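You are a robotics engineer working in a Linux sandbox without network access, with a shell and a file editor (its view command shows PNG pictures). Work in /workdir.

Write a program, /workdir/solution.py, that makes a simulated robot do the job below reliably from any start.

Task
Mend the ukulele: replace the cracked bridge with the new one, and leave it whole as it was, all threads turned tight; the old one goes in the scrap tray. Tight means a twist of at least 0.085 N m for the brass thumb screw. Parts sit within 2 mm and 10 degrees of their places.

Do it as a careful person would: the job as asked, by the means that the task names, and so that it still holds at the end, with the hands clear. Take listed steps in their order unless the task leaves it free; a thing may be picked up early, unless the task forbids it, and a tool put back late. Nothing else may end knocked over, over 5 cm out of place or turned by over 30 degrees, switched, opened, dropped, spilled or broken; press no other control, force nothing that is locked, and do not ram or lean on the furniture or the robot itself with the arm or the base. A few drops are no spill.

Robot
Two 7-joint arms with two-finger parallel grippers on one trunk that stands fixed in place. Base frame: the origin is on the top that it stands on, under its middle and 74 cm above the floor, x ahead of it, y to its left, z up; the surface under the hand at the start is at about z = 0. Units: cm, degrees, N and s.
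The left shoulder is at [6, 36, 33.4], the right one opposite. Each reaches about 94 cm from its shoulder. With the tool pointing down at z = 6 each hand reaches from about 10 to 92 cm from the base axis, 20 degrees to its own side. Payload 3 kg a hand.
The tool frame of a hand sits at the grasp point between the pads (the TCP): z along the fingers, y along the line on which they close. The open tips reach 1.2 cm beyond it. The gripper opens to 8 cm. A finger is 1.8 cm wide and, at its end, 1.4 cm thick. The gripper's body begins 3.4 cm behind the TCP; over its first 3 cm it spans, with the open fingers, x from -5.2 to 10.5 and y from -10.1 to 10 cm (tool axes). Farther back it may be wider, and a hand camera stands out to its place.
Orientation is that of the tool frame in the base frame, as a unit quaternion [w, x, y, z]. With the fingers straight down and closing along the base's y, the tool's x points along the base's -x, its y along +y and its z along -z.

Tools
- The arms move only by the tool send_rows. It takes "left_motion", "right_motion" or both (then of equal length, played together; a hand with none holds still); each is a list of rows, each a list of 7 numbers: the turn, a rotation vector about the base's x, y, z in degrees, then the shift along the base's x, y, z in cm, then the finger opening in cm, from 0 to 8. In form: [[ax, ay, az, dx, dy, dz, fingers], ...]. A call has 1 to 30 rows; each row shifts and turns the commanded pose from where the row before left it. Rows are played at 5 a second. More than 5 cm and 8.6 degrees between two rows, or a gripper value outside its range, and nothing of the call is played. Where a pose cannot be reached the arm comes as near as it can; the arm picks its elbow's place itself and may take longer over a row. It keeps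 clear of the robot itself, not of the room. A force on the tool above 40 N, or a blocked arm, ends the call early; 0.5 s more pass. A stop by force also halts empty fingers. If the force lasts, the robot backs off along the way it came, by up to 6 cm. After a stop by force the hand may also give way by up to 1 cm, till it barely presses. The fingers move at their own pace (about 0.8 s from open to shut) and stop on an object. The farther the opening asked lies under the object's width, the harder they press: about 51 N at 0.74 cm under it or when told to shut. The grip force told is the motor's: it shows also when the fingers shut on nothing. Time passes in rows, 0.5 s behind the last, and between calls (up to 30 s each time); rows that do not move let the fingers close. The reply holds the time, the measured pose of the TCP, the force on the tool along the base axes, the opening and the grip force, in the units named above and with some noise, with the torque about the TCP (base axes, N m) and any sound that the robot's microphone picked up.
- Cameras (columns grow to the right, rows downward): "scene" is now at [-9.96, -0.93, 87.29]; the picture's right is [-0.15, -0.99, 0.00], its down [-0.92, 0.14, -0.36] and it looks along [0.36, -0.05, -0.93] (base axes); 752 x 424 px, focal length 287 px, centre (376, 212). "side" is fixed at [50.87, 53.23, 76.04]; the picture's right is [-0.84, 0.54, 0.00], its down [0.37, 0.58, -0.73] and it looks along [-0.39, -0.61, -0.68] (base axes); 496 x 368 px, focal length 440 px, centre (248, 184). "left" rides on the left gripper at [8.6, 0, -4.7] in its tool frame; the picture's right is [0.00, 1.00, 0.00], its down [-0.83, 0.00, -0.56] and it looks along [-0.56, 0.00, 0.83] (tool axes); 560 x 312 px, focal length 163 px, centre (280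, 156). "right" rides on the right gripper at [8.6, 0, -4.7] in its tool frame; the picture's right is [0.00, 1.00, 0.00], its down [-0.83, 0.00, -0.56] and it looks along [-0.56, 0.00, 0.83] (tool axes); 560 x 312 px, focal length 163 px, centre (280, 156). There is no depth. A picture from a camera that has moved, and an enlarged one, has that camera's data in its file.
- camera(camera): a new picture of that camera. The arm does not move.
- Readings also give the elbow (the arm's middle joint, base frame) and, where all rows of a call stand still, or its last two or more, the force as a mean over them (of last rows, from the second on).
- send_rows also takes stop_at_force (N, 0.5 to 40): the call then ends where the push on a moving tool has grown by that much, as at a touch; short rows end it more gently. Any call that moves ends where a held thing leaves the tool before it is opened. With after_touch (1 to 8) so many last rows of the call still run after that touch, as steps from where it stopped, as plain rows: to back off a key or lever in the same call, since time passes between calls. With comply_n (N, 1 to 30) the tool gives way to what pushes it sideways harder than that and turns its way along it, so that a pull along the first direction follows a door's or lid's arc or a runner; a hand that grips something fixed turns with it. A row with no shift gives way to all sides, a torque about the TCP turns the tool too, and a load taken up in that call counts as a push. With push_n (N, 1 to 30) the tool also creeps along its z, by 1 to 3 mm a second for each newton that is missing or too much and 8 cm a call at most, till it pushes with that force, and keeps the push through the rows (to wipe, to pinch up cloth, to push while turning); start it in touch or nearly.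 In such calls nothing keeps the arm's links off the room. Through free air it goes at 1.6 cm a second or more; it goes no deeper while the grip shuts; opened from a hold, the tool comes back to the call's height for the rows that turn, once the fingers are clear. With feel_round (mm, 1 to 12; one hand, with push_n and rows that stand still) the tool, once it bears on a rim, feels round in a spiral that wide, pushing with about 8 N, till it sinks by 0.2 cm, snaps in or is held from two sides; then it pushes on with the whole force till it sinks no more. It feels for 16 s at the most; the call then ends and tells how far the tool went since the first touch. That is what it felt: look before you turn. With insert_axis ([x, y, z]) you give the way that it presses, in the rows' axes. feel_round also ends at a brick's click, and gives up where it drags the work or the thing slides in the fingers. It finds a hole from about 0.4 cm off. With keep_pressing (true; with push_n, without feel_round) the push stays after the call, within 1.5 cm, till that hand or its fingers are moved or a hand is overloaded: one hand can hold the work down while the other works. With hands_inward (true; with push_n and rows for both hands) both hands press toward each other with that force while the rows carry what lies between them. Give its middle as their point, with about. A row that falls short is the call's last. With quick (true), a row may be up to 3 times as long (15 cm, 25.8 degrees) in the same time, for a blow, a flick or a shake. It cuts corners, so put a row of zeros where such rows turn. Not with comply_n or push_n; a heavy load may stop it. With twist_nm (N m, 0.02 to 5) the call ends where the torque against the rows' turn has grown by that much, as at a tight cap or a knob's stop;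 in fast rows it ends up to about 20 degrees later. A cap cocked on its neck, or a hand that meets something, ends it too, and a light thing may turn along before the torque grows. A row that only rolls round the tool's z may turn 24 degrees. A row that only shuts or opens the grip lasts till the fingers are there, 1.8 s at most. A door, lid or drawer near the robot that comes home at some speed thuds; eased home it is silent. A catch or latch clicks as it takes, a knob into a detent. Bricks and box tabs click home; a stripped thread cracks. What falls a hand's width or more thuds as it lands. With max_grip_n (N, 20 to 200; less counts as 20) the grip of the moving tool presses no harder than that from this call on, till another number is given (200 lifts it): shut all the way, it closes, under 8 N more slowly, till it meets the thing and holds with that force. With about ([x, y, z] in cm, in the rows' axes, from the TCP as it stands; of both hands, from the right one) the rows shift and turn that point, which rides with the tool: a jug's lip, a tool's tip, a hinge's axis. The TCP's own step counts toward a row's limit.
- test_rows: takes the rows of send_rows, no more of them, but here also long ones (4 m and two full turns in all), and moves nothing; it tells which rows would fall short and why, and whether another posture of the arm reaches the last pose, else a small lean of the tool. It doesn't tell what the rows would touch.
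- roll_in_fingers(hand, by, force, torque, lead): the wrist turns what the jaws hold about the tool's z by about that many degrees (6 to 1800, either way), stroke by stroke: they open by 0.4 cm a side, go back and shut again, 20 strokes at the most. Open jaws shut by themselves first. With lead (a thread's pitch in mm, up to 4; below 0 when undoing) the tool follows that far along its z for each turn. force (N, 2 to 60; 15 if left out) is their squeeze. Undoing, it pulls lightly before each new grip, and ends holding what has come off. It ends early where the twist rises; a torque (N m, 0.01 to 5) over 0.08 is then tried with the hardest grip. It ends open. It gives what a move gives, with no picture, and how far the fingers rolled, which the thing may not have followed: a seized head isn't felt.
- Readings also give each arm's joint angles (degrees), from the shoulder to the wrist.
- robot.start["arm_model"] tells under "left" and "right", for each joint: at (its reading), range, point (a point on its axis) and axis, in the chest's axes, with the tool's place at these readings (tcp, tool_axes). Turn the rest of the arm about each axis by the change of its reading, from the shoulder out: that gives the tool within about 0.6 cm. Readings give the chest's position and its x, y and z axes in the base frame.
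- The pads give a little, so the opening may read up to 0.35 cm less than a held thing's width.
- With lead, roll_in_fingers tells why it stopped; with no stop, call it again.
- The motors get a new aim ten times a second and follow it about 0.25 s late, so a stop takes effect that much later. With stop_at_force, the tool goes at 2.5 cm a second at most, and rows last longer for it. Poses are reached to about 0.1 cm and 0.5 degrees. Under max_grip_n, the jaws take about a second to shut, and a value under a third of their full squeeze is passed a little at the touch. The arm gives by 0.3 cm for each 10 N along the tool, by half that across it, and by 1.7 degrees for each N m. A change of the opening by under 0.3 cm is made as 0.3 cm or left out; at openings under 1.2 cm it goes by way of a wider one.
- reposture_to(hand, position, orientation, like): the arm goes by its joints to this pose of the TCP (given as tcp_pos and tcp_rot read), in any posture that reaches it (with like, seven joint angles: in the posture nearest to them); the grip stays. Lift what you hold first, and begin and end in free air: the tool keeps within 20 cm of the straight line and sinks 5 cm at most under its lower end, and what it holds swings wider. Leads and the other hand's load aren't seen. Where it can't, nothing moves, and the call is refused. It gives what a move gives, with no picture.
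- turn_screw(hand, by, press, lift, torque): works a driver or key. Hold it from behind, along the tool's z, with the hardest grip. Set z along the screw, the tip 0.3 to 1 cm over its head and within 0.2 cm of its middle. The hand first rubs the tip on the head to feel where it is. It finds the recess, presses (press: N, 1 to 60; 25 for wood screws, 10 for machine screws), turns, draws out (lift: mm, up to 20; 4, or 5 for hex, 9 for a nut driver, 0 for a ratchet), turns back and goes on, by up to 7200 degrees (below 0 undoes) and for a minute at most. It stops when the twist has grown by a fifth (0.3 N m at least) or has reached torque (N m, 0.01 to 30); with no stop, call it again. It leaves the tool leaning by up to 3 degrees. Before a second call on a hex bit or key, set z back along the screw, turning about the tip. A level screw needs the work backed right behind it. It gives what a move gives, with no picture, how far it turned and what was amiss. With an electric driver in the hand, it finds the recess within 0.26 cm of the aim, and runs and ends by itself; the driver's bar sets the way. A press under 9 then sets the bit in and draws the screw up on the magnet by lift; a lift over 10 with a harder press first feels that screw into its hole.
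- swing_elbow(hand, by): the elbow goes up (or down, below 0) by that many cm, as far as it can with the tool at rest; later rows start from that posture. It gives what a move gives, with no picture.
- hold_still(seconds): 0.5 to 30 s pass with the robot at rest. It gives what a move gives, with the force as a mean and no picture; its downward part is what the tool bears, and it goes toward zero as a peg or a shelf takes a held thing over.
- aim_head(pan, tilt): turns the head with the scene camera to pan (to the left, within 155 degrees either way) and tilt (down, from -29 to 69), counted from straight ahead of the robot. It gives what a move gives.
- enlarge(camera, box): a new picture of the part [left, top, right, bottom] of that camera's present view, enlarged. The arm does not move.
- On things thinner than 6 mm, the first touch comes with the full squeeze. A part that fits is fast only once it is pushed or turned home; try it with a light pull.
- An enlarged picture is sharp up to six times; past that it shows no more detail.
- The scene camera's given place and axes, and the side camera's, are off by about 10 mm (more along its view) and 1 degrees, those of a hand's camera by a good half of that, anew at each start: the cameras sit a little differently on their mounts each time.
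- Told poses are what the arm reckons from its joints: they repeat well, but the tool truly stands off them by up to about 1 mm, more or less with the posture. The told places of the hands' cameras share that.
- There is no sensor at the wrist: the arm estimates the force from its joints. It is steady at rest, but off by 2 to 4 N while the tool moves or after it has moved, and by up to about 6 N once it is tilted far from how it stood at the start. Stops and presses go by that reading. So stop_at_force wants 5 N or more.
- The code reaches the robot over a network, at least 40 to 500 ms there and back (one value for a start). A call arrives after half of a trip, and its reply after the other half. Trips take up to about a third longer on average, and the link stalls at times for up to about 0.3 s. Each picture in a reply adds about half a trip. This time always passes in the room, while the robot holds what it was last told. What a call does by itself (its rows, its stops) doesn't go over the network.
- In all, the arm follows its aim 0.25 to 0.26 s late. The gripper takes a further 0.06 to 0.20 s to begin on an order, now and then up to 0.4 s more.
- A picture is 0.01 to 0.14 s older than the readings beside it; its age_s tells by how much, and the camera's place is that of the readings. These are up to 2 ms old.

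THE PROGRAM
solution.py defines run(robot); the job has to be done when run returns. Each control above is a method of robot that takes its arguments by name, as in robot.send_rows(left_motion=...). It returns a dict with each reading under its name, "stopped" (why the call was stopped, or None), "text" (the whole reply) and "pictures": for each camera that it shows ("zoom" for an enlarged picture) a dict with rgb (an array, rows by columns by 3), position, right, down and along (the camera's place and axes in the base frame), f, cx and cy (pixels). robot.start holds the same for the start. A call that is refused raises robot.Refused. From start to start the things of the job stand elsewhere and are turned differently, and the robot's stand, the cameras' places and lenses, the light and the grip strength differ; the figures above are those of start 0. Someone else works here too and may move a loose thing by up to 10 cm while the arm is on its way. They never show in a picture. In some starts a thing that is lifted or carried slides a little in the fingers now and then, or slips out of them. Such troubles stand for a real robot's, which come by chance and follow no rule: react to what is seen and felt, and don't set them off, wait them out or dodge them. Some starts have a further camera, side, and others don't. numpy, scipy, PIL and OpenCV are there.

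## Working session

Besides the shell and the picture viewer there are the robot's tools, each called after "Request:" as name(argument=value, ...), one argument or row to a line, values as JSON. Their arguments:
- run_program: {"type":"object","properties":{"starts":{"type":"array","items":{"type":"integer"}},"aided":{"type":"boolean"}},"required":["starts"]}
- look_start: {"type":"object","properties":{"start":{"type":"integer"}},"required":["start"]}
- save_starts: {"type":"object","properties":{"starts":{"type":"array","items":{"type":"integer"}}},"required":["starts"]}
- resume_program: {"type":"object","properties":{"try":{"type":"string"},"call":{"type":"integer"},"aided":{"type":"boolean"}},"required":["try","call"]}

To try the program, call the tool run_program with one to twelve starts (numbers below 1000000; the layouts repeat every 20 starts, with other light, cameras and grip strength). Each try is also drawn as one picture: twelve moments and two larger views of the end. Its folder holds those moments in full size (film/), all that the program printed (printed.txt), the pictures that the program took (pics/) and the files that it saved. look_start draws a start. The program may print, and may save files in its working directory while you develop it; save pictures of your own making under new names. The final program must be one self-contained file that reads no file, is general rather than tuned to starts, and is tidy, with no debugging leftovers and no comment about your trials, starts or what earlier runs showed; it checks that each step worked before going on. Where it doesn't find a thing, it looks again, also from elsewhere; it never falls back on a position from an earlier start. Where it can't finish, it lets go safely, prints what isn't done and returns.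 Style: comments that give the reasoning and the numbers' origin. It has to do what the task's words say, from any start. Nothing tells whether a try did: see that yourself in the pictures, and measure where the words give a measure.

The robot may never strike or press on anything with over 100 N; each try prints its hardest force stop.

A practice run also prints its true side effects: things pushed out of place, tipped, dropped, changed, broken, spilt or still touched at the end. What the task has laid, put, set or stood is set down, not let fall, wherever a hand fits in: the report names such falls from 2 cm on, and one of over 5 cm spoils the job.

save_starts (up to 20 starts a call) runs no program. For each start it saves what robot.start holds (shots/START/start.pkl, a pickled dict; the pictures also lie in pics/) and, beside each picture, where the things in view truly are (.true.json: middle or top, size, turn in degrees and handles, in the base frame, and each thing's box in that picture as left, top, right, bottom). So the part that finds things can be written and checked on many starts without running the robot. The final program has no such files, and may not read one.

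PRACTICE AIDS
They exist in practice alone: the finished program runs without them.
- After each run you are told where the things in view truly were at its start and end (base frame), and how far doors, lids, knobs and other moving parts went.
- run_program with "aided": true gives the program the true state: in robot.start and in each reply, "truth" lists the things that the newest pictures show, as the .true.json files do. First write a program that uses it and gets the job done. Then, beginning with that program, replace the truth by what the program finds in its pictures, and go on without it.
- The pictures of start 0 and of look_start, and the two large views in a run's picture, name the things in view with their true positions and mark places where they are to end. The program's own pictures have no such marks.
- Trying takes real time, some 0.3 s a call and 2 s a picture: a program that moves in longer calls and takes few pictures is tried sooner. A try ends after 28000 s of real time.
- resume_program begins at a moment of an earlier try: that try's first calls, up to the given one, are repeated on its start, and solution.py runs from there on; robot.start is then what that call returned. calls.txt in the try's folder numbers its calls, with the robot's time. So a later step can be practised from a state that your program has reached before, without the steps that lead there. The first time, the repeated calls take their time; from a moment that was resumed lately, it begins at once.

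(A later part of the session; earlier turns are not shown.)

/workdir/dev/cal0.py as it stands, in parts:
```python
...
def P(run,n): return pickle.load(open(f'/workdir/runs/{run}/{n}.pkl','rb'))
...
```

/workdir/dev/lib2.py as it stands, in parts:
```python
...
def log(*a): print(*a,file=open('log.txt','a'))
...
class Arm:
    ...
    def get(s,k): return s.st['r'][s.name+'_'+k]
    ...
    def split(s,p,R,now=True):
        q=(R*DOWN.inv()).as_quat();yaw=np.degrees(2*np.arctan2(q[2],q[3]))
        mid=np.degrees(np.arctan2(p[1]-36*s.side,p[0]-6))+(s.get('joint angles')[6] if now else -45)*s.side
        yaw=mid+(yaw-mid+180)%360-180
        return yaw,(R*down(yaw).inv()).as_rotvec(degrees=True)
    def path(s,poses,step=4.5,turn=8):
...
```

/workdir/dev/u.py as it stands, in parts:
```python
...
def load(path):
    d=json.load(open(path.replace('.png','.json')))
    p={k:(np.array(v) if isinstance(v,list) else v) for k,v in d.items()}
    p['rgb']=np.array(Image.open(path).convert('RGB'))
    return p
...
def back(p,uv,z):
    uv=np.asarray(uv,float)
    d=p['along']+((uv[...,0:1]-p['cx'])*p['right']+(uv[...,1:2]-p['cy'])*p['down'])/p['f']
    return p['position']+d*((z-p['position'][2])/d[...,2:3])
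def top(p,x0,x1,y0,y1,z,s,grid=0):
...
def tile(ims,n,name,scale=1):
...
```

View /workdir/pics/t.png

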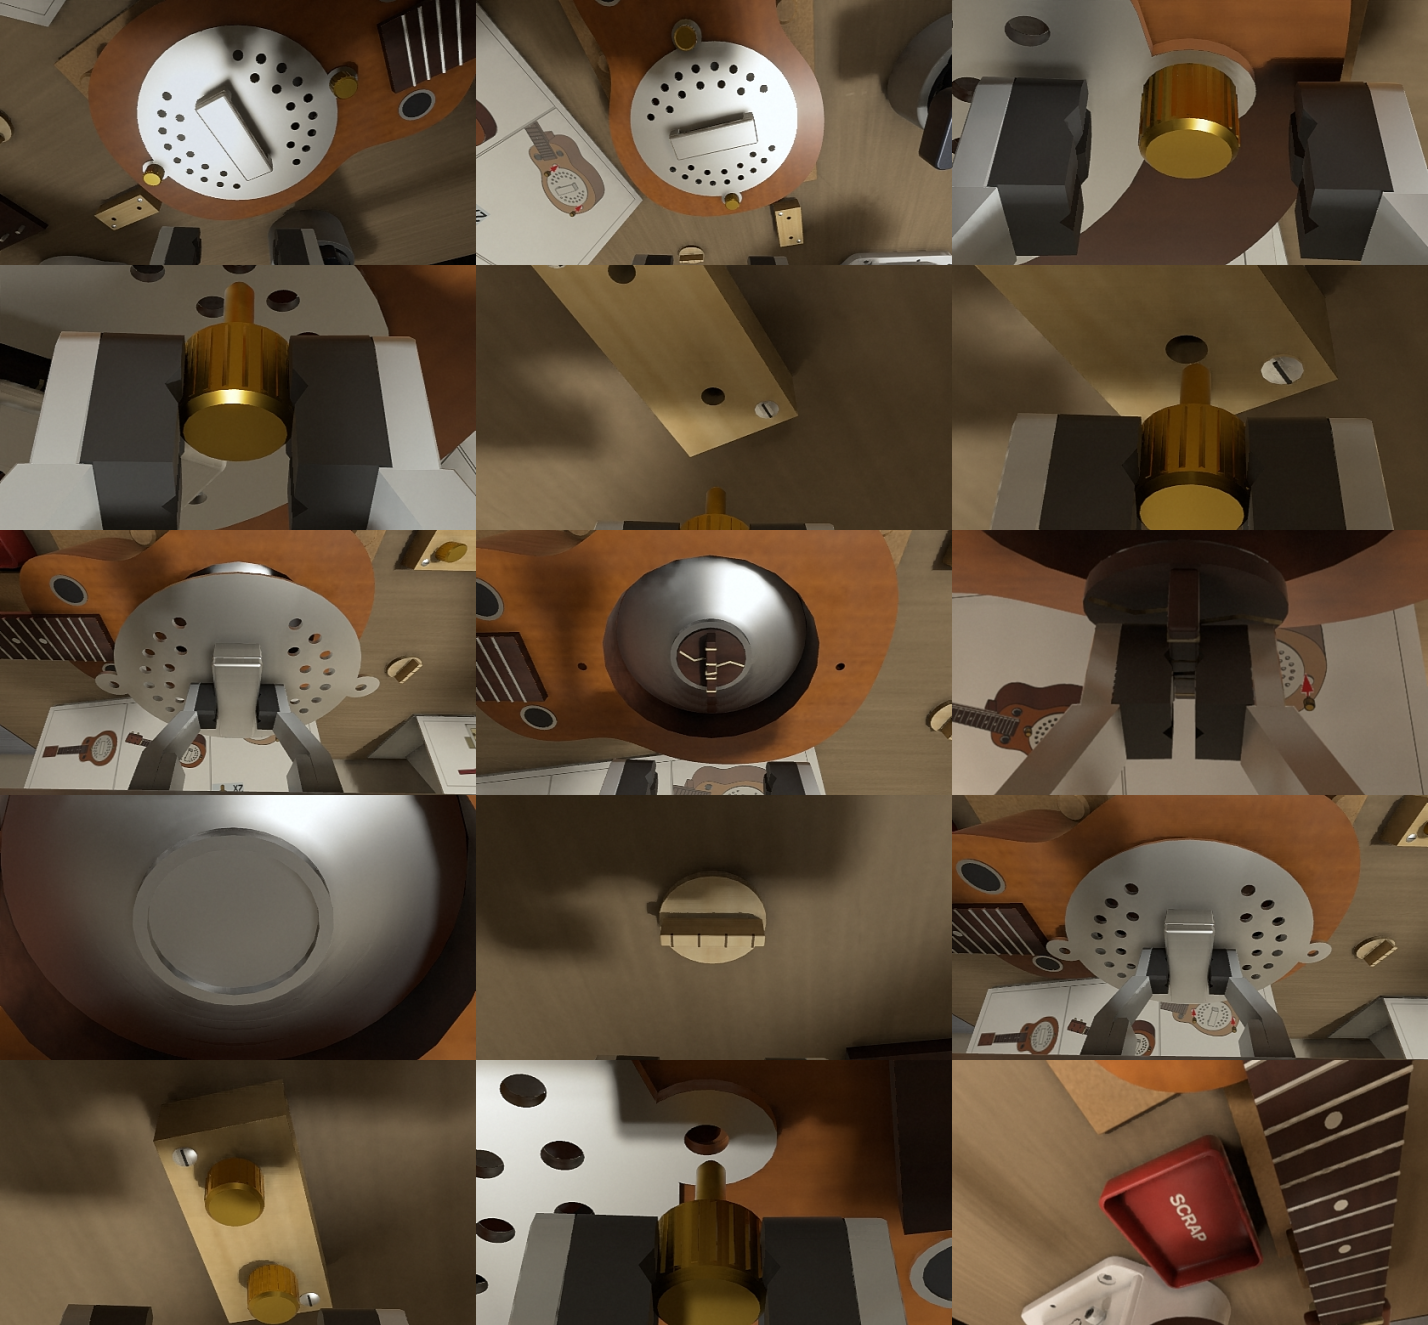

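```bash
cd /workdir/dev
python3 -c "
from cal0 import *
p=P('010_start2','scene2')
a=back(p,[[346.5,196.5],[454.5,196.5]],6.1);print(a)
c=a.mean(0);p=dict(p,position=p['position']-[c[0],c[1],0])
tile([top(p,-16,12,-52,24,6.1,18,2),top(p,-16,12,-52,24,2.2,18,2)],1,'t')
"
```

```text
[[ 31.253   4.175   6.1  ]
 [ 31.267 -10.933   6.1  ]]
```

View /workdir/pics/t.png

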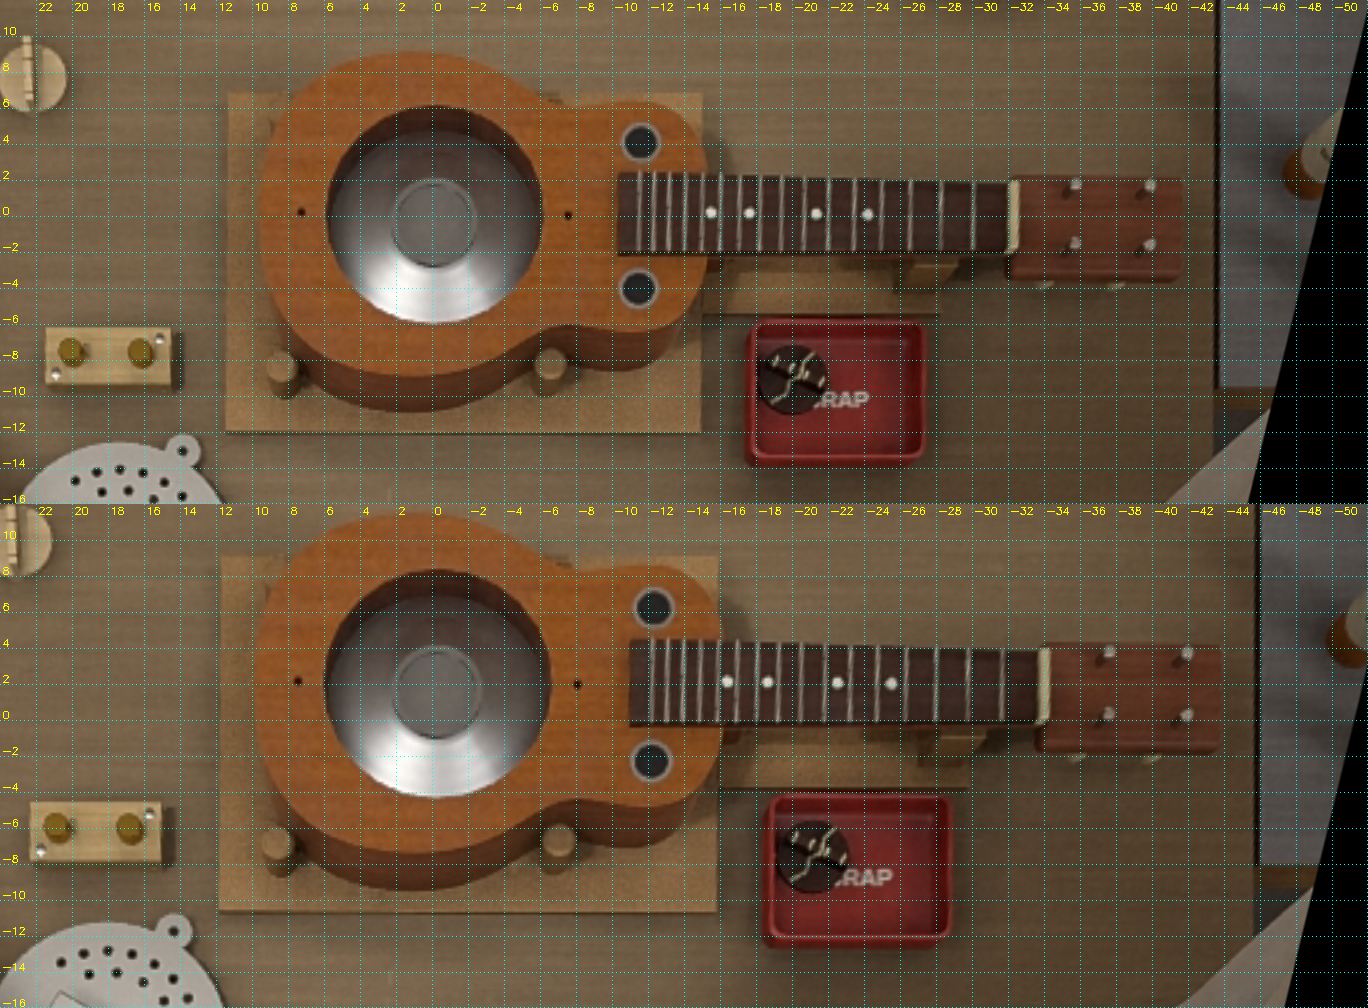

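```bash
mkdir -p /workdir/src && cd /workdir/src && cat > a_head.py <<'E'
"""Mend the resonator ukulele: swap its cracked bridge for the new one.

Order of work: thumb screws out and into their stand, cover plate off, cracked bridge into the
scrap tray, new bridge into the ring on the cone, plate on, screws in and tight.

The head camera finds things to about a centimetre. The hand cameras, calibrated on the plate's
holes, measure each thing again just before it is gripped, while it is held and after it has been
set down. All of that is one method: a part's known edges are fitted to the edges in a picture.

Units: cm, degrees, N. The parts' sizes were measured in calibrated close-up pictures.
"""
import re
from collections import namedtuple

import cv2
import numpy as np
from scipy.optimize import least_squares
from scipy.spatial.transform import Rotation

X, Y, Z = np.eye(3)


class Failed(Exception):
    """A step could not be done; the text says which."""


# ------------------------------------------------------------------------------------------ poses

def turn(vector):
    return Rotation.from_rotvec(vector, degrees=True)


def down(yaw, lean=0.0):
    """Fingers down. At yaw 0 they close along y; a positive lean raises the camera's side."""
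    return turn(yaw * Z) * turn((180 + lean) * Y)


def at(point, z):
    return np.array([point[0], point[1], z], float)


def gap(a, b):
    """Distance seen from above."""
    return float(np.hypot(a[0] - b[0], a[1] - b[1]))


def nearest(angle, wanted, period):
    """The angle plus whole periods that lies nearest to the wanted one."""
    return wanted + (angle - wanted + period / 2) % period - period / 2


class Pose(namedtuple("Pose", "p R")):
    def __mul__(self, other):
        return Pose(self.apply(other.p), self.R * other.R)

    def apply(self, points):
        return np.asarray(points) @ self.R.as_matrix().T + self.p

    def inv(self):
        return Pose(-self.R.inv().apply(self.p), self.R.inv())

    def moved(self, shift, twist=(0, 0, 0)):
        return Pose(self.p + shift, turn(twist) * self.R)

    def at_height(self, z):
        return Pose(at(self.p, z), self.R)

    @property
    def yaw(self):
        _, _, z, w = self.R.as_quat()
        return nearest(2 * np.degrees(np.arctan2(z, w)), 0, 360)

    @property
    def tilt(self):
        return float(np.degrees(np.arccos(np.clip(self.R.apply(Z)[2], -1, 1))))


def level(point, yaw=0.0):
    return Pose(np.array(point, float), turn(yaw * Z))


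E
cat > b_vision.py <<'E'
# ----------------------------------------------------------------------------------------- shapes
# An edge is an array of rows (point, direction).

def ring(r, z, x=0.0, y=0.0, n=40, arc=(0, 360)):
    a = np.radians(arc[0] + (np.arange(n) + 0.5) / n * (arc[1] - arc[0]))
    return np.c_[x + r * np.cos(a), y + r * np.sin(a), np.full(n, z), -np.sin(a), np.cos(a), 0 * a]


def line(a, b, spacing):
    a, b = np.array(a, float), np.array(b, float)
    length = np.linalg.norm(b - a)
    n = max(1, round(length / spacing))
    points = a + np.outer((np.arange(n) + 0.5) / n, b - a)
    return np.c_[points, np.tile((b - a) / length, (n, 1))]


def frame(hx, hy, z, spacing, corner=0.0):
    """A level rectangle, without its rounded corners."""
    return np.vstack([line((s * hx, corner - hy, z), (s * hx, hy - corner, z), spacing) for s in (1, -1)]
                     + [line((corner - hx, s * hy, z), (hx - corner, s * hy, z), spacing) for s in (1, -1)])


def in_box(points, low, high):
    return np.all((points > low) & (points < high), axis=-1)


class Shape:
    """A part's edges in its own frame, with the drums (r, z0, z1) and boxes that can hide them."""

    def __init__(self, edges, drums=(), boxes=(), period=180):
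        self.edges, self.drums, self.boxes, self.period = np.vstack(edges), drums, boxes, period

    def outline(self, view, pose):
        """The edges that the camera would see with the part at this pose."""
        eye = pose.inv().apply(view.eye)
        edges = [self.edges]
        for r, z0, z1 in self.drums:
            if np.hypot(*eye[:2]) > 0.4 * abs(eye[2]):      # seen from above, a drum has no flanks
                for s in (1, -1):
                    a = np.arctan2(eye[1], eye[0]) + s * np.arccos(min(1, r / np.hypot(*eye[:2])))
                    foot = r * np.array([np.cos(a), np.sin(a)])
                    edges.append(line(at(foot, z0), at(foot, z1), 0.06 + 0.08 * r))
        edges = np.vstack(edges)
        rays = eye - edges[:, :3]
        rays /= np.linalg.norm(rays, axis=1, keepdims=True)
        way = edges[:, None, :3] + rays[:, None] * np.geomspace(0.08, 8, 16)[:, None]
        hidden = view.in_fingers(pose.apply(way))
        for r, z0, z1 in self.drums:
            hidden |= (np.hypot(way[..., 0], way[..., 1]) < r) & (way[..., 2] > z0) & (way[..., 2] < z1)
        for low, high in self.boxes:
            hidden |= in_box(way, low, high)
        return edges[~hidden.any(axis=1)]


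# Heights above the bench.
DECK_Z, PLATE_Z, RING_Z, SEAT_Z, STAND_Z = 6.1, 6.3, 5.3, 5.0, 1.6
TRAY_RIM_Z, TRAY_FLOOR_Z = 2.2, 0.4
PLATE_DEPTH = 0.8       # from the plate's top face to its foot
EAR = 7.3               # from the plate's middle to either screw
STAND_HOLE = 2.0        # from the stand's middle to either hole
SHANK = 1.1             # a screw's length under its head

# Cover plate: origin in the middle of its top face, ears along y, strap along x.
PLATE_HOLES = [(r * np.sin(a), s * r * np.cos(a)) for s in (1, -1)
               for r, angles in ((5.2, np.arange(-60, 61, 15)), (4.0, np.arange(-45, 46, 22.5)))
               for a in np.radians(angles)]
PLATE_RIM = ([ring(6.8, 0, n=30, arc=(a - 78, a + 78)) for a in (0, 180)]
             + [ring(1.0, 0, y=s * EAR, n=6, arc=(0, s * 180)) for s in (1, -1)])
PLATE = Shape(PLATE_RIM + [ring(0.3, 0, x, y, n=8) for x, y in PLATE_HOLES],
              boxes=[((-3.4, -1.1, 0), (3.4, 1.1, 1.4))])
# The open ukulele: origin where the plate's would be. Well, thread holes and the bridge's ring.
WELL = Shape([ring(6.0, DECK_Z - PLATE_Z), ring(2.4, RING_Z - PLATE_Z), ring(2.06, RING_Z - PLATE_Z)]
             + [ring(0.25, DECK_Z - PLATE_Z, y=s * EAR, n=16) for s in (1, -1)])
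# Thumb screw: origin under the head.
SCREW = Shape([ring(0.58, 1.0), ring(0.7, 0.88), ring(0.7, 0), ring(0.2, -SHANK, n=24)],
              drums=[(0.7, 0, 0.88), (0.58, 0.88, 0.99), (0.2, -SHANK, 0)], period=None)
# Bridge: origin under the disc, saddle along x.
BRIDGE = Shape([ring(2, 0), ring(2, 0.4), frame(1.8, 0.25, 0.4, 0.25), frame(1.8, 0.25, 1.6, 0.2)]
               + [line((x, y, 0.4), (x, y, 1.6), 0.4) for x in (-1.8, 1.8) for y in (-0.25, 0.25)],
               drums=[(2, 0, 0.4)], boxes=[((-1.8, -0.25, 0.4), (1.8, 0.25, 1.6))])
# Screw stand and scrap tray: origin on the bench, long side along y.
STAND = Shape([frame(1.6, 3.55, STAND_Z, 0.4)] + [ring(0.275, STAND_Z, y=s * STAND_HOLE, n=12) for s in (1, -1)])
TRAY = Shape([frame(4, 5, TRAY_RIM_Z, 0.5, corner=0.7)])


# ----------------------------------------------------------------------------------------- seeing

Match = namedtuple("Match", "pose support points pixels normals")
FAINT = 0.07            # a step of 7 % in brightness counts as half an edge; grain and noise are less


def sample(image, pixels):
    pixels = np.asarray(pixels, np.float32) - 0.5
    return cv2.remap(image, pixels[..., 0], pixels[..., 1], cv2.INTER_LINEAR)


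class View:
    """A picture with its camera; error corrects the told camera (shift and turn in its own axes)."""

    def __init__(self, picture, error, tool=None, opening=0.0):
        self.picture, self.tool, self.opening = picture, tool, opening
        told = np.array([picture[k] for k in ("right", "down", "along")], float).T
        self.eye = np.array(picture["position"], float) + told @ error[:3]
        self.axes = told @ turn(error[3:]).as_matrix()
        self.f, self.centre = picture["f"], np.array([picture["cx"], picture["cy"]])
        self.rgb = np.asarray(picture["rgb"])
        self._edges = {}

    def project(self, points):
        d = (points - self.eye) @ self.axes
        return self.centre + self.f * d[..., :2] / np.maximum(d[..., 2:], 0.5)

    def lift(self, pixels, z):
        """Where the rays through these pixels meet the height z."""
        rays = (np.asarray(pixels) - self.centre) / self.f @ self.axes[:, :2].T + self.axes[:, 2]
        return self.eye + rays * (z - self.eye[2]) / rays[..., 2:]

    def scale(self, point):
        """Pixels per cm at this point."""
        return self.f / max((point - self.eye) @ self.axes[:, 2], 3)

    def shows(self, points):
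        return in_box(self.project(points), 2, np.array(self.rgb.shape[1::-1]) - 2)

    def colour(self, points):
        return np.median(sample(self.rgb, self.project(points)[None])[0], axis=0) + 1.0

    def in_fingers(self, points):
        if self.tool is None:
            return np.zeros(points.shape[:-1], bool)
        x, y, z = np.moveaxis(self.tool.inv().apply(points), -1, 0)
        out = np.abs(y) - self.opening / 2
        return (np.abs(x) < 1) & (z < 1.25) & (out > -0.03) & (out < 1.5 + 0.7 * np.maximum(0, -1 - z))

    def edges(self, blur):
        """Per pixel, from the log colours' gradients g: gx^2 - gy^2, 2 gx gy and gx^2 + gy^2.

        Logarithms make an edge as strong in a shadow as in the light; the factor makes a sharp
        step read the same at any blur.
        """
        if blur not in self._edges:
            image = cv2.GaussianBlur(np.log(self.rgb.astype(np.float32) + 15), (0, 0), blur)
            gy, gx = (2.5 * blur * g for g in np.gradient(image, axis=(0, 1)))
            xx, xy, yy = ((a * b).mean(axis=2) for a, b in ((gx, gx), (gx, gy), (gy, gy)))
            self._edges[blur] = np.dstack([xx - yy, 2 * xy, xx + yy]).astype(np.float32)
        return self._edges[blur]

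    def trace(self, shape, pose):
        """A shape's visible edge points, their pixels and the edge's normals in the picture."""
        edges = shape.outline(self, pose)
        pixels = self.project(pose.apply(edges[:, :3]))
        along = self.project(pose.apply(edges[:, :3] + 0.01 * edges[:, 3:])) - pixels
        along /= np.linalg.norm(along, axis=1, keepdims=True) + 1e-12
        return edges[:, :3], pixels, along[:, ::-1] * (1, -1)

    def across(self, pixels, normals, blur):
        """Squared contrast across the normals less that along the edge, and the two together."""
        e = sample(self.edges(blur), pixels)
        nx, ny = normals.T
        return e[..., 0] * (nx * nx - ny * ny) + e[..., 1] * 2 * nx * ny, e[..., 2]

    def sweep(self, shape, guess, radius, step, twists, plane):
        """Try a grid of poses; the best of each patch of the grid, the best of all first."""
        blur = max(1.0, round(step * self.scale(guess.p)) / 2)
        half = min(7, int(np.ceil(radius / step)))
        patch = np.mgrid[-half:half + 1, -half:half + 1].reshape(2, -1).T * step @ plane
        pitch = (2 * half + 1) * step
        n = int(radius / pitch + 0.5)
        found = []
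        for shift in np.mgrid[-n:n + 1, -n:n + 1].reshape(2, -1).T * pitch @ plane:
            if np.linalg.norm(shift) > radius + pitch or not self.shows(guess.p + shift):
                continue
            for twist in twists:
                pose = guess.moved(shift, twist)
                points, _, normals = self.trace(shape, pose)
                if len(points) >= 12:
                    across, total = self.across(self.project(pose.apply(points) + patch[:, None]), normals, blur)
                    score = (across / (total + FAINT ** 2)).sum(axis=1) / (len(points) + 10)
                    found.append((score.max(), pose.moved(patch[score.argmax()])))
        return [pose for _, pose in sorted(found, key=lambda f: -f[0])]

    def fit(self, shape, guess, freedom, reach):
        """Pull a shape onto the edges within reach of it.

        freedom is how far the pose may be off in x, y, z and about them. The match's support is
        the share of the outline that ends up lying on an edge.
        """
        freedom, change = np.array(freedom, float), np.zeros(6)
        scale = self.scale(guess.p)
        close = max(1.0, 0.025 * scale)
        for width in np.geomspace(max(reach * scale, 2.5 * close), 2 * close, 5):
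            pose = guess.moved(*np.split(change * freedom, 2))
            points, pixels, normals = self.trace(shape, pose)
            if len(points) < 12:
                return Match(pose, 0.0, points, pixels, normals)
            steps = np.linspace(-width, width, 41)
            across, total = self.across(pixels + steps[:, None, None] * normals, normals, 1.0)
            best = (across * np.exp(-3 * (steps[:, None] / width) ** 2)).argmax(axis=0)
            each = np.arange(len(points))
            weight = np.clip(across / (total + FAINT ** 2), 0, 1)[best, each]
            for _ in range(8):      # the window favours near edges but must not shift them
                best = np.clip(best, 1, 39)
                best = best + np.argmax([across[best + k, each] for k in (-1, 0, 1)], axis=0) - 1
            offset = steps[best]
            slope = np.stack([((self.project(pose.moved(d[:3], d[3:]).apply(points)) - pixels) * normals).sum(axis=1)
                              for d in np.diag(freedom * 1e-3)], axis=1) * 1e3
            miss = offset
            for _ in range(4):
                w = weight / (1 + (miss / (0.35 * width)) ** 2) ** 2
                move = np.linalg.solve(slope.T * w @ slope + np.eye(6), slope.T * w @ offset - change)
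                miss = offset - slope @ move
            change += move
        good = (np.abs(miss) < close) & (weight > 0.35)
        return Match(guess.moved(*np.split(change * freedom, 2)), good.sum() / (len(good) + 5),
                     points[good], (pixels + offset[:, None] * normals)[good], normals[good])

    def matches(self, shape, guess, radius, step, twists, freedom, plane=(X, Y), count=5):
        poses = self.sweep(shape, guess, radius, step, twists, np.array(plane))[:count]
        return sorted((self.fit(shape, pose, freedom, 1.5 * step) for pose in poses), key=lambda m: -m.support)


E
cd ../dev; cat > v.py <<'E'
import sys,time; sys.path.insert(0,'/workdir/dev')
from u import *
for f in sorted(glob.glob('/workdir/src/[a-y]_*.py')): exec(compile(open(f).read(),f,'exec'))
np.set_printoptions(precision=3,suppress=True,linewidth=170)
def P(run,n): return pickle.load(open(f'/workdir/runs/{run}/{n}.pkl','rb'))
def draw(view,items,k=1,crop=None):
    im=cv2.resize(view.rgb,None,fx=k,fy=k,interpolation=cv2.INTER_CUBIC);allp=[]
    for shape,m in items:
        pose=m.pose if isinstance(m,Match) else m
        pts,px,_=view.trace(shape,pose);allp.append(px)
        for p,q in zip(pts,px):
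            ok=isinstance(m,Match) and len(m.points) and np.linalg.norm(m.points-p,axis=1).min()<.02
            cv2.circle(im,tuple(int(round((x*k-.5)*16)) for x in q),16,(0,255,0) if ok else (255,0,255),-1,cv2.LINE_AA,4)
    if crop:
        c=np.vstack(allp).mean(0)*k;im=cv2.getRectSubPix(im,crop,tuple(map(float,c)))
    return im
def ps(m):
    p=m.pose if isinstance(m,Match) else m
    return f"{p.p} yaw {p.yaw:.1f} tilt {p.tilt:.1f}"+(f" sup {m.support:.2f}" if isinstance(m,Match) else '')
E
cat > t1.py <<'E'
from v import *
run='010_start7';c=np.array([22,-2,6.3])
FLAT=[1,1,0,0,0,10];FREE=[1,1,1,10,10,10]
def calib(run,c):
    obs=[]
    for n in range(3):
        p=P(run,f'cal{n}');v=View(p,np.zeros(6));t=time.time()
        m=v.matches(PLATE,level(c+[1,1,0]),2.5,.2,[a*Z for a in(-3,0,3)],FREE)[0];print(ps(m),time.time()-t);obs.append((p,m))
    def res(x): return np.concatenate([((View(p,x[:6]).project(level(at(x[6:8],6.3),x[8]).apply(m.points))-m.pixels)*m.normals).sum(1) for p,m in obs])
    s=least_squares(res,np.r_[np.zeros(6),c[:2],0],loss='soft_l1',f_scale=.4);print(s.x,s.fun.std());return s.x[:6]
def V(n,w=0):
    p=P(run,n);return View(p,e,Pose(p['tcp'],Rotation.from_matrix(p['rot'])),w)
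if __name__=='__main__':
  e=calib(run,c)
  import cal0;cal0.calib(run,c[:2])
  ims=[]
  for n,w,g in (('sa_on',3,[22,5.3,6.3]),('sb_on',3,[22,-9.3,6.3]),('sa_held',1.3,None),('sa_overhole',1.3,None),('sb_overear',1.3,None),('sb_stand',3,[16,14.5,1.6])):
    v=V(n,w)
    if g is None: g=v.tool.p-1.4*Z
    m=v.matches(SCREW,level(g),.5,.06,[0*Z],[1,1,.3,3,3,0])[0];print(n,ps(m),m.pose.p-v.tool.p);ims.append(draw(v,[(SCREW,m)],2,(480,560)))
  tile(ims,3,'t')
E
python3 t1.py
```

```text
[21.823 -1.792  5.962] yaw -0.9 tilt 0.9 sup 0.96 0.2685403823852539
[22.062 -1.713  5.957] yaw -1.0 tilt 0.6 sup 0.96 0.2025144100189209
[22.281 -1.925  5.941] yaw -0.9 tilt 0.8 sup 0.95 0.3138737678527832
[ 0.129 -0.18  -0.439 -0.592 -0.413 -0.013 22.025 -1.911 -1.173] 0.337420926914167
[ 0.107 -0.15  -0.44  -0.507 -0.336 -0.145 22.026 -1.913  6.301 -0.996] 0.10839124028798987 [28, 28, 28]
sa_on [21.998  5.359  6.354] yaw 0.0 tilt 1.4 sup 0.65 [-0.062  0.009 -1.386]
sb_on [21.979 -9.446  6.319] yaw 0.0 tilt 0.9 sup 0.66 [-0.041 -0.186 -1.451]
sa_held [21.859  5.067 10.146] yaw 0.0 tilt 2.0 sup 0.67 [ 0.049 -0.013 -1.344]
sa_overhole [15.858 18.503  3.214] yaw 0.0 tilt 3.7 sup 0.68 [-0.052 -0.007 -1.236]
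sb_overear [21.987 -9.561  7.828] yaw 0.0 tilt 3.3 sup 0.64 [-0.013  0.029 -1.382]
sb_stand [16.052 14.588  1.644] yaw 0.0 tilt 1.1 sup 0.67 [ 0.052  0.058 -5.386]
```

View /workdir/pics/t.png

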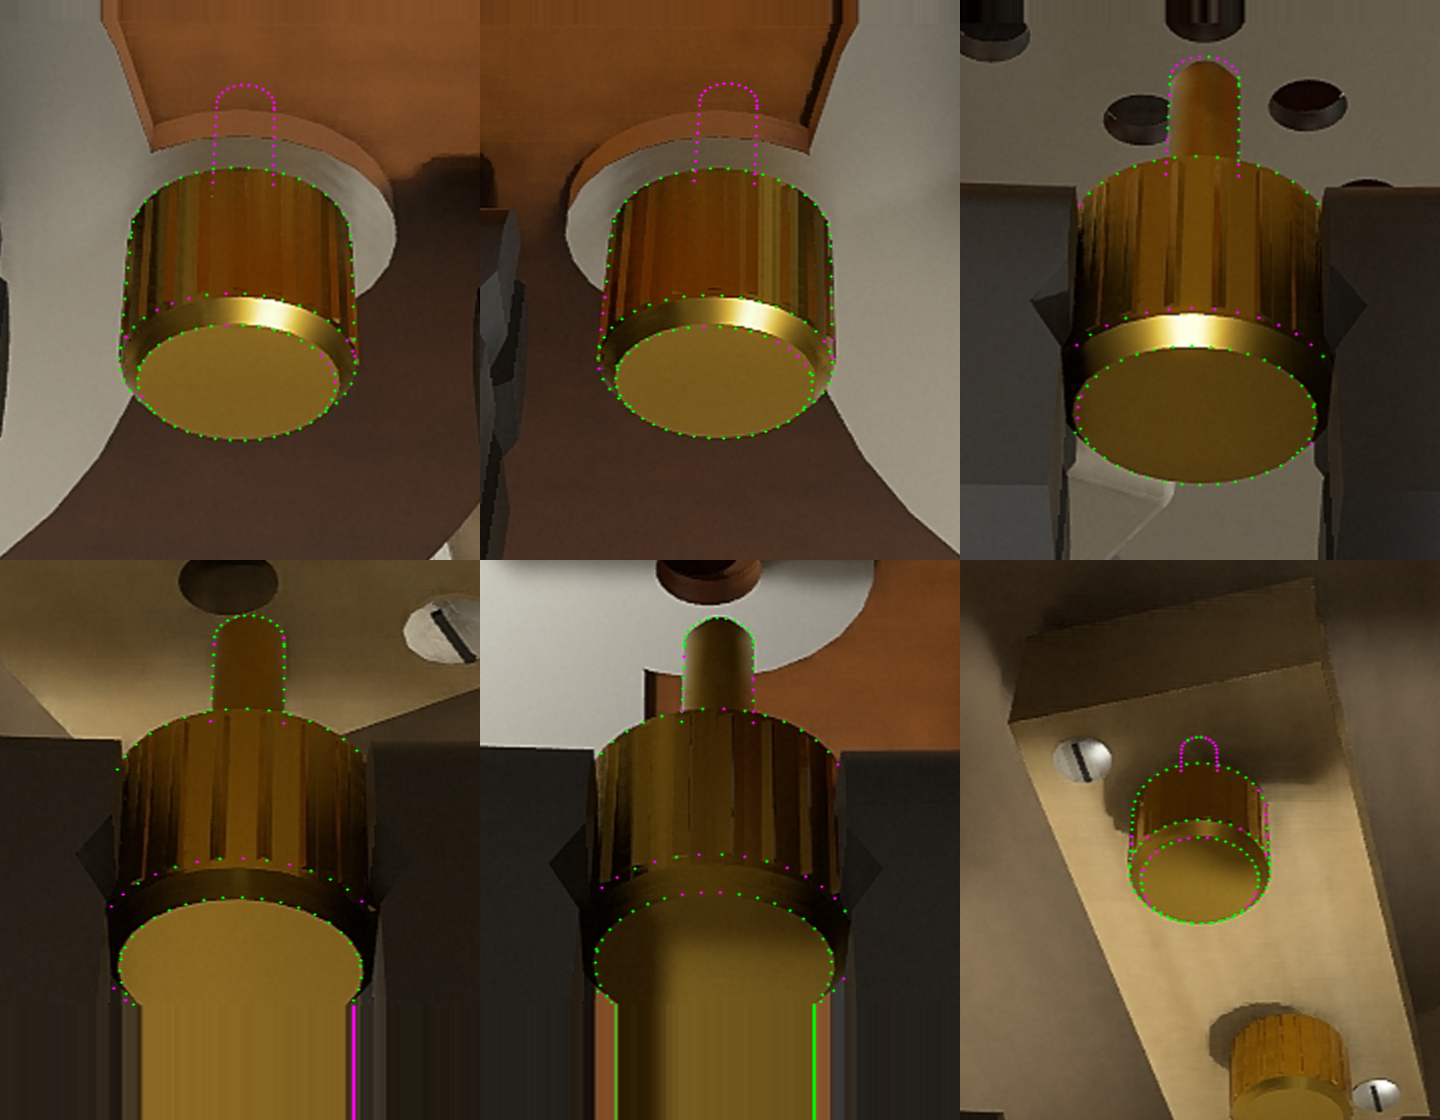

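```bash
cd /workdir/dev; cat > t2.py <<'E'
from v import *
import cal0
FREE=[1,1,1,10,10,10]
scr=[];ims=[]
for run,c in (('010_start7',[22,-2]),('010_start2',[32,-2])):
    x=cal0.calib(run,c);e=x[:6];pl=level(x[6:9],x[9])
    def V(n,w=0):
        p=P(run,n);return View(p,e,Pose(p['tcp'],Rotation.from_matrix(p['rot'])),w)
    for n in range(3):
        v=V(f'cal{n}',3);m=v.fit(PLATE,pl,[0]*6,.2)
        q=pl.inv().apply(v.lift(m.pixels,6.3))[:,:2];H=np.array(PLATE_HOLES)
        D=np.linalg.norm(q[:,None]-H,axis=2);d=D.min(1);r=np.linalg.norm(q,axis=1);de=np.linalg.norm(np.abs(q)-[0,7.3],axis=1)
        print(m.support,'hole',d[d<.5].mean(),d[d<.5].std(),'rim',r[(r>6)&(de>1.3)].mean(),r[(r>6)&(de>1.3)].std(),'ear',de[de<1.2].mean())
    for n,w,g in (('sa_on',3,[0,7.3,6.3]),('sb_on',3,[0,-7.3,6.3]),('sb_stand',3,[-6,16.5,1.6]),('sa_inblock',2.4,[-6,20.5,1.6])):
        v=V(n,w);m=v.matches(SCREW,level(at(c,0)+g),.5,.06,[0*Z],[1,1,0,0,0,0])[0];scr.append((v,m))
    for n in ('well','ring','well_old'):
        v=V(n,3);m=v.matches(WELL,pl,.6,.08,[a*Z for a in (-2,-1,0,1,2)],[1,1,0,0,0,3])[0];print(n,ps(m));ims.append(draw(v,[(WELL,m)],2,(720,500)))
        for r0 in (6,2.4,2.06):
            k=np.abs(np.hypot(*m.points[:,:2].T)-r0)<.01
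            if k.any():
                q=m.pose.inv().apply(v.lift(m.pixels[k],m.points[k][0,2]+6.3));r=np.hypot(*q[:,:2].T);print('   ',r0,k.sum(),r.mean(),r.std())
def res(x):
    out=[]
    for i,(v,m) in enumerate(scr):
        p=m.points.copy();r=np.hypot(p[:,0],p[:,1]);k=p[:,2]>-.01
        top=r<.6;p[top,:2]*=x[0]/.58;p[top,2]=x[1];p[~top,:2]*=x[2]/.7;p[~top,2]*=x[3]/.88
        out.append(((v.project(m.pose.apply(p)+at(x[4+2*i:],0))-m.pixels)*m.normals).sum(1)[k])
    return np.concatenate(out)
s=least_squares(res,np.r_[.58,1,.7,.88,np.zeros(16)],loss='soft_l1',f_scale=.5);print(s.x[:4],s.fun.std())
tile(ims,2,'t')
E
python3 t2.py
```

```text
[ 0.107 -0.15  -0.44  -0.507 -0.336 -0.145 22.026 -1.913  6.301 -0.996] 0.10839124028798987 [28, 28, 28]
0.9568106312292359 hole 0.2856845991478924 0.020416447872967647 rim 6.798522839604937 0.023483810940332774 ear 0.9979547884581953
0.9601328903654485 hole 0.27428285285416354 0.021717744215111467 rim 6.809834121084184 0.019253019375884202 ear 1.0002391131793769
0.9269102990033222 hole 0.28046960351835004 0.019557048200260076 rim 6.792967024742859 0.020557367349008156 ear 1.0028974606291123
well [21.969 -2.115  6.301] yaw -0.4 tilt 0.0 sup 0.78
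    6 30 5.959231912919258 0.0181049427780257
    2.4 31 2.4021951636048287 0.01537350329285174
    2.06 29 2.0572382262181494 0.01900328180079646
ring [21.966 -2.128  6.301] yaw -2.0 tilt 0.0 sup 0.41
    6 3 5.98626020553673 0.011187850021966372
    2.4 34 2.3976874474032557 0.009021760169143151
    2.06 28 2.052303486919183 0.007903431905116458
well_old [21.949 -2.121  6.301] yaw -0.4 tilt 0.0 sup 0.78
    6 24 5.962734280750659 0.020968340025064897
    2.4 30 2.3964544305729794 0.016687555554910617
    2.06 36 2.068170422096788 0.02334021703722873
[ 1.072  0.189 -0.288 -0.204 -5.4    7.447 32.054 -1.984  6.301 -9.   ] 0.11981897906055247 [28, 28, 28]
0.946843853820598 hole 0.27838887874944934 0.018240618929012027 rim 6.797098961636335 0.019880169814201928 ear 0.9758818457940954
0.9568106312292359 hole 0.2680723077354783 0.02113423766043786 rim 6.804812236239988 0.017323881170686024 ear 1.000628939916378
0.9235880398671097 hole 0.27874360121758307 0.018747807897733157 rim 6.8136148644066985 0.020034793800576055 ear 1.0089597501415535
well [32.063 -2.223  6.301] yaw -9.6 tilt 0.0 sup 0.83
    6 38 5.977663658731039 0.021257729078940555
    2.4 32 2.408659730228337 0.016029696556340015
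    2.06 28 2.067261624764764 0.015526262110816279
ring [32.062 -2.211  6.301] yaw -9.0 tilt 0.0 sup 0.41
    6 4 5.993003404978459 0.013040261260017061
    2.4 34 2.404368933325035 0.008042087439836882
    2.06 26 2.0590250326997177 0.009346529730743739
well_old [32.085 -2.221  6.301] yaw -9.5 tilt 0.0 sup 0.85
    6 38 5.981111340943844 0.020764735018382146
    2.4 30 2.4066697308006963 0.016888384070522754
    2.06 34 2.07110129240639 0.022661875304498407
[0.597 0.995 0.705 0.892] 0.5943044121861876
```

View /workdir/pics/t.png

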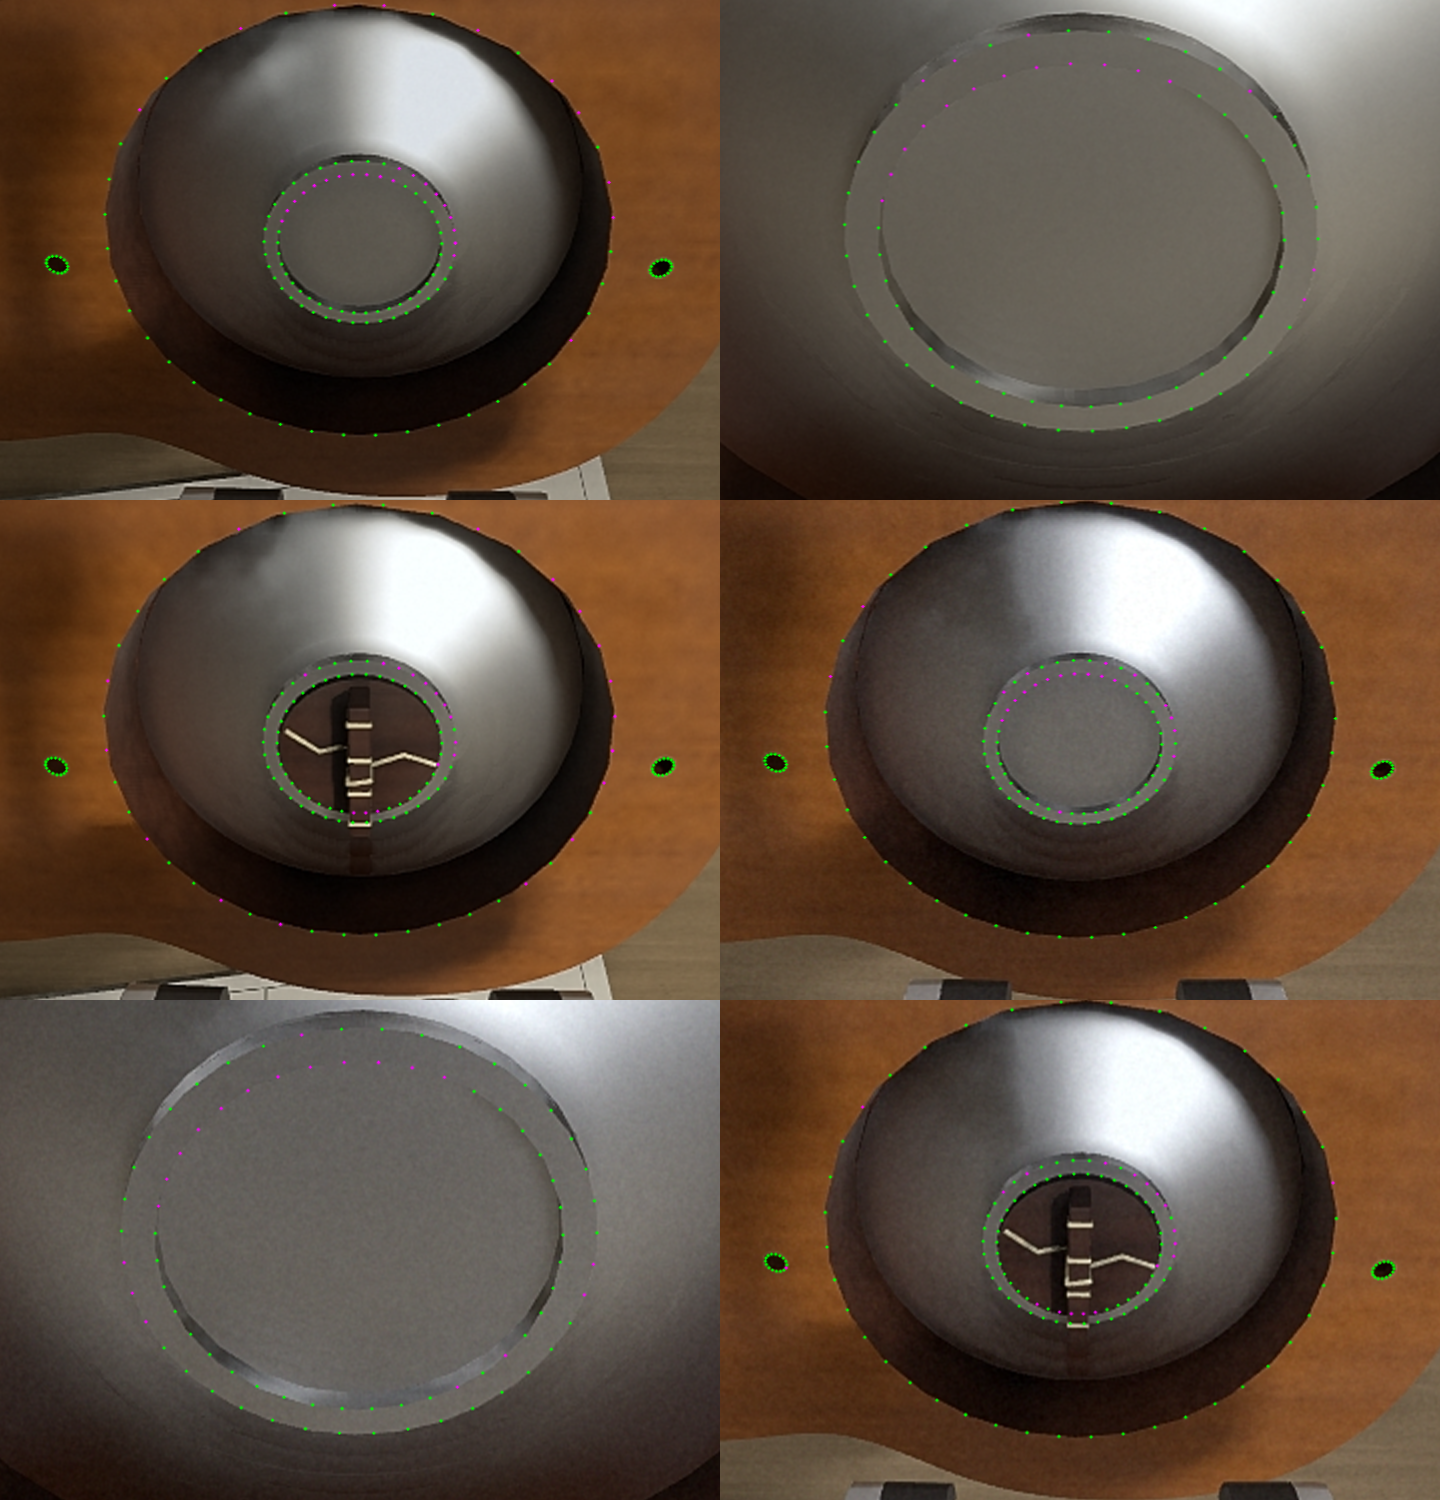

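```bash
cd /workdir/src && sed -i 's/ring(0.3, 0, x, y, n=8)/ring(0.28, 0, x, y, n=8)/; s/ring(6.0, DECK_Z/ring(5.97, DECK_Z/' b_vision.py && python3 - <<'E'
s=open('b_vision.py').read()
a=s.index('# Thumb screw: origin');b=s.index('# Bridge: origin')
s=s[:a]+'''# One ear with the nearest of the plate's holes: origin in the screw's hole, y outward.
EAR_HOLE = Shape([ring(0.275, 0), ring(1.0, 0, n=20, arc=(0, 180))]
                 + [ring(0.28, 0, x, y - EAR, n=16) for x, y in PLATE_HOLES if y > 5], 2.5)
# Thumb screw: origin under the head. HEAD is what shows of it in a hole.
HEAD_EDGES, HEAD_DRUMS = [ring(0.6, 1.0), ring(0.7, 0.9), ring(0.7, 0)], [(0.7, 0, 0.9)]
HEAD = Shape(HEAD_EDGES, 1.2, HEAD_DRUMS)
SCREW = Shape(HEAD_EDGES + [ring(0.2, -SHANK, n=24)], 1.2, HEAD_DRUMS + [(0.2, -SHANK, 0)])
'''+s[b:]
s=s.replace('''edges, drums=(), boxes=(), period=180):
        self.edges, self.drums, self.boxes, self.period = np.vstack(edges), drums, boxes, period''','''edges, radius, drums=(), boxes=()):
        self.edges, self.radius, self.drums, self.boxes = np.vstack(edges), radius, drums, boxes''')
s=s.replace("for x, y in PLATE_HOLES],\n","for x, y in PLATE_HOLES], 8.3,\n").replace("n=16) for s in (1, -1)])\n# One","n=16) for s in (1, -1)], 7.6)\n# One")
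s=s.replace("               drums=[(2, 0, 0.4)]","               2.4, drums=[(2, 0, 0.4)]")
s=s.replace("STAND = Shape([frame(1.6, 3.55, STAND_Z, 0.4)] + [ring(0.275, STAND_Z, y=s * STAND_HOLE, n=12) for s in (1, -1)])","STAND = Shape([frame(1.6, 3.5, STAND_Z, 0.4)]\n              + [ring(0.275, STAND_Z, y=s * STAND_HOLE, n=12) for s in (1, -1)], 4)\nHOLE = Shape([ring(0.275, 0)], 1)")
s=s.replace("corner=0.7)])","corner=0.7)], 6.5)")
s=s.replace("# The open ukulele","DISC = Shape([ring(6.8, 0, n=60)], 6.8)      # the plate at any yaw\n# The open ukulele")
open('b_vision.py','w').write(s)
E
cd ../dev; cat > t3.py <<'E'
from v import *
ims=[]
for run,n,c in (('010_start7','scene',[22,-2]),('010_start2','scene',[32,-2]),('010_start3','scene',[22,3])):
    p=P(run,n);v=View(p,np.zeros(6));t=time.time()
    rims=v.sweep(DISC,level([28,0,6.3]),30,.3,[0*Z],np.array([X,Y]))[:3]
    ms=[v.matches(PLATE,r,.45,.15,[a*Z for a in range(-90,90,3)],[1,1,3,0,0,5],count=3)[0] for r in rims];print([ps(m) for m in ms],time.time()-t)
    m=ms[0];e=np.r_[(at(c,6.3)-m.pose.p)@v.axes,0,0,0];v=View(p,e);it=[]
    for S,r,d in ((STAND,30,10),(TRAY,35,6),(BRIDGE,40,15)):
        t=time.time();ms=v.matches(S,level(at(c,0)),r,.3,[a*Z for a in range(-90,90,d)],[1,1,0,0,0,10],count=12);print([ps(m) for m in ms[:1]+[m for m in ms if gap(m.pose.p,ms[0].pose.p)>3][:1]],time.time()-t);it.append((S,ms[0]))
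    print([(t['name'],t.get('centre',t.get('top')),t['yaw']) for t in p['truth'] if t['name'] in('new bridge','scrap tray')])
    ims.append(draw(v,it,2)[250:780])
tile(ims,1,'t')
E
python3 t3.py
```

```text
['[21.489 -2.116  6.601] yaw 0.2 tilt 0.0 sup 0.96', '[21.489 -2.116  6.601] yaw 0.2 tilt 0.0 sup 0.96', '[21.489 -2.116  6.601] yaw 0.2 tilt 0.0 sup 0.96'] 0.47373270988464355
['[15.94  16.414  0.   ] yaw 0.1 tilt 0.0 sup 0.83', '[ 20.003 -23.02    0.   ] yaw -0.7 tilt 0.0 sup 0.47'] 3.3290364742279053
['[ 13.781 -25.149   0.   ] yaw 0.0 tilt 0.0 sup 0.89', '[ 21.796 -24.325   0.   ] yaw -0.4 tilt 0.0 sup 0.65'] 5.122547388076782
['[31.077 20.215  0.   ] yaw -9.1 tilt 0.0 sup 0.71', '[ 23.768 -14.665   0.   ] yaw 0.4 tilt 0.0 sup 0.56'] 5.54737114906311
[('new bridge', [31.2, 20.3, 0.8], 81.0), ('scrap tray', [14.0, -25.5, 0.4], 90.0)]
['[30.763 -3.225  7.588] yaw -0.1 tilt 0.0 sup 0.97', '[30.533 32.632  6.461] yaw 31.9 tilt 0.0 sup 0.17', '[ 22.124 -25.171   5.464] yaw 72.4 tilt 0.0 sup 0.21'] 0.7670793533325195
['[26.035 16.475  0.   ] yaw 0.1 tilt 0.0 sup 0.86', '[23.283 -0.831  0.   ] yaw 0.1 tilt 0.0 sup 0.46'] 5.527918338775635
['[ 23.877 -25.228   0.   ] yaw -0.0 tilt 0.0 sup 0.88', '[31.119 33.169  0.   ] yaw -0.6 tilt 0.0 sup 0.71'] 7.315842866897583
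['[42.761 21.102  0.   ] yaw 3.3 tilt 0.0 sup 0.65', '[ 34.424 -14.808   0.   ] yaw -0.7 tilt 0.0 sup 0.63'] 5.989697456359863
[('new bridge', [42.8, 21.3, 0.8], 93.0), ('scrap tray', [24.0, -25.5, 0.4], 90.0)]
['[20.932  2.482  4.665] yaw 0.1 tilt 0.0 sup 0.97', '[20.932  2.482  4.665] yaw 0.1 tilt 0.0 sup 0.97', '[43.472 -8.89   5.568] yaw -33.7 tilt 0.0 sup 0.21'] 0.47245192527770996
['[15.924 21.444  0.   ] yaw -0.3 tilt 0.0 sup 0.90', '[42.863 10.811  0.   ] yaw -13.8 tilt 0.0 sup 0.48'] 3.3123974800109863
['[ 13.635 -20.125   0.   ] yaw -0.1 tilt 0.0 sup 0.91', '[ 21.693 -19.072   0.   ] yaw -0.9 tilt 0.0 sup 0.66'] 5.599683046340942
['[27.667 20.923  0.   ] yaw 65.9 tilt 0.0 sup 0.73', '[23.557 -9.464  0.   ] yaw -1.8 tilt 0.0 sup 0.68'] 5.245727777481079
[('new bridge', [27.7, 20.9, 0.8], 159.0), ('scrap tray', [14.0, -20.5, 0.4], 90.0)]
```

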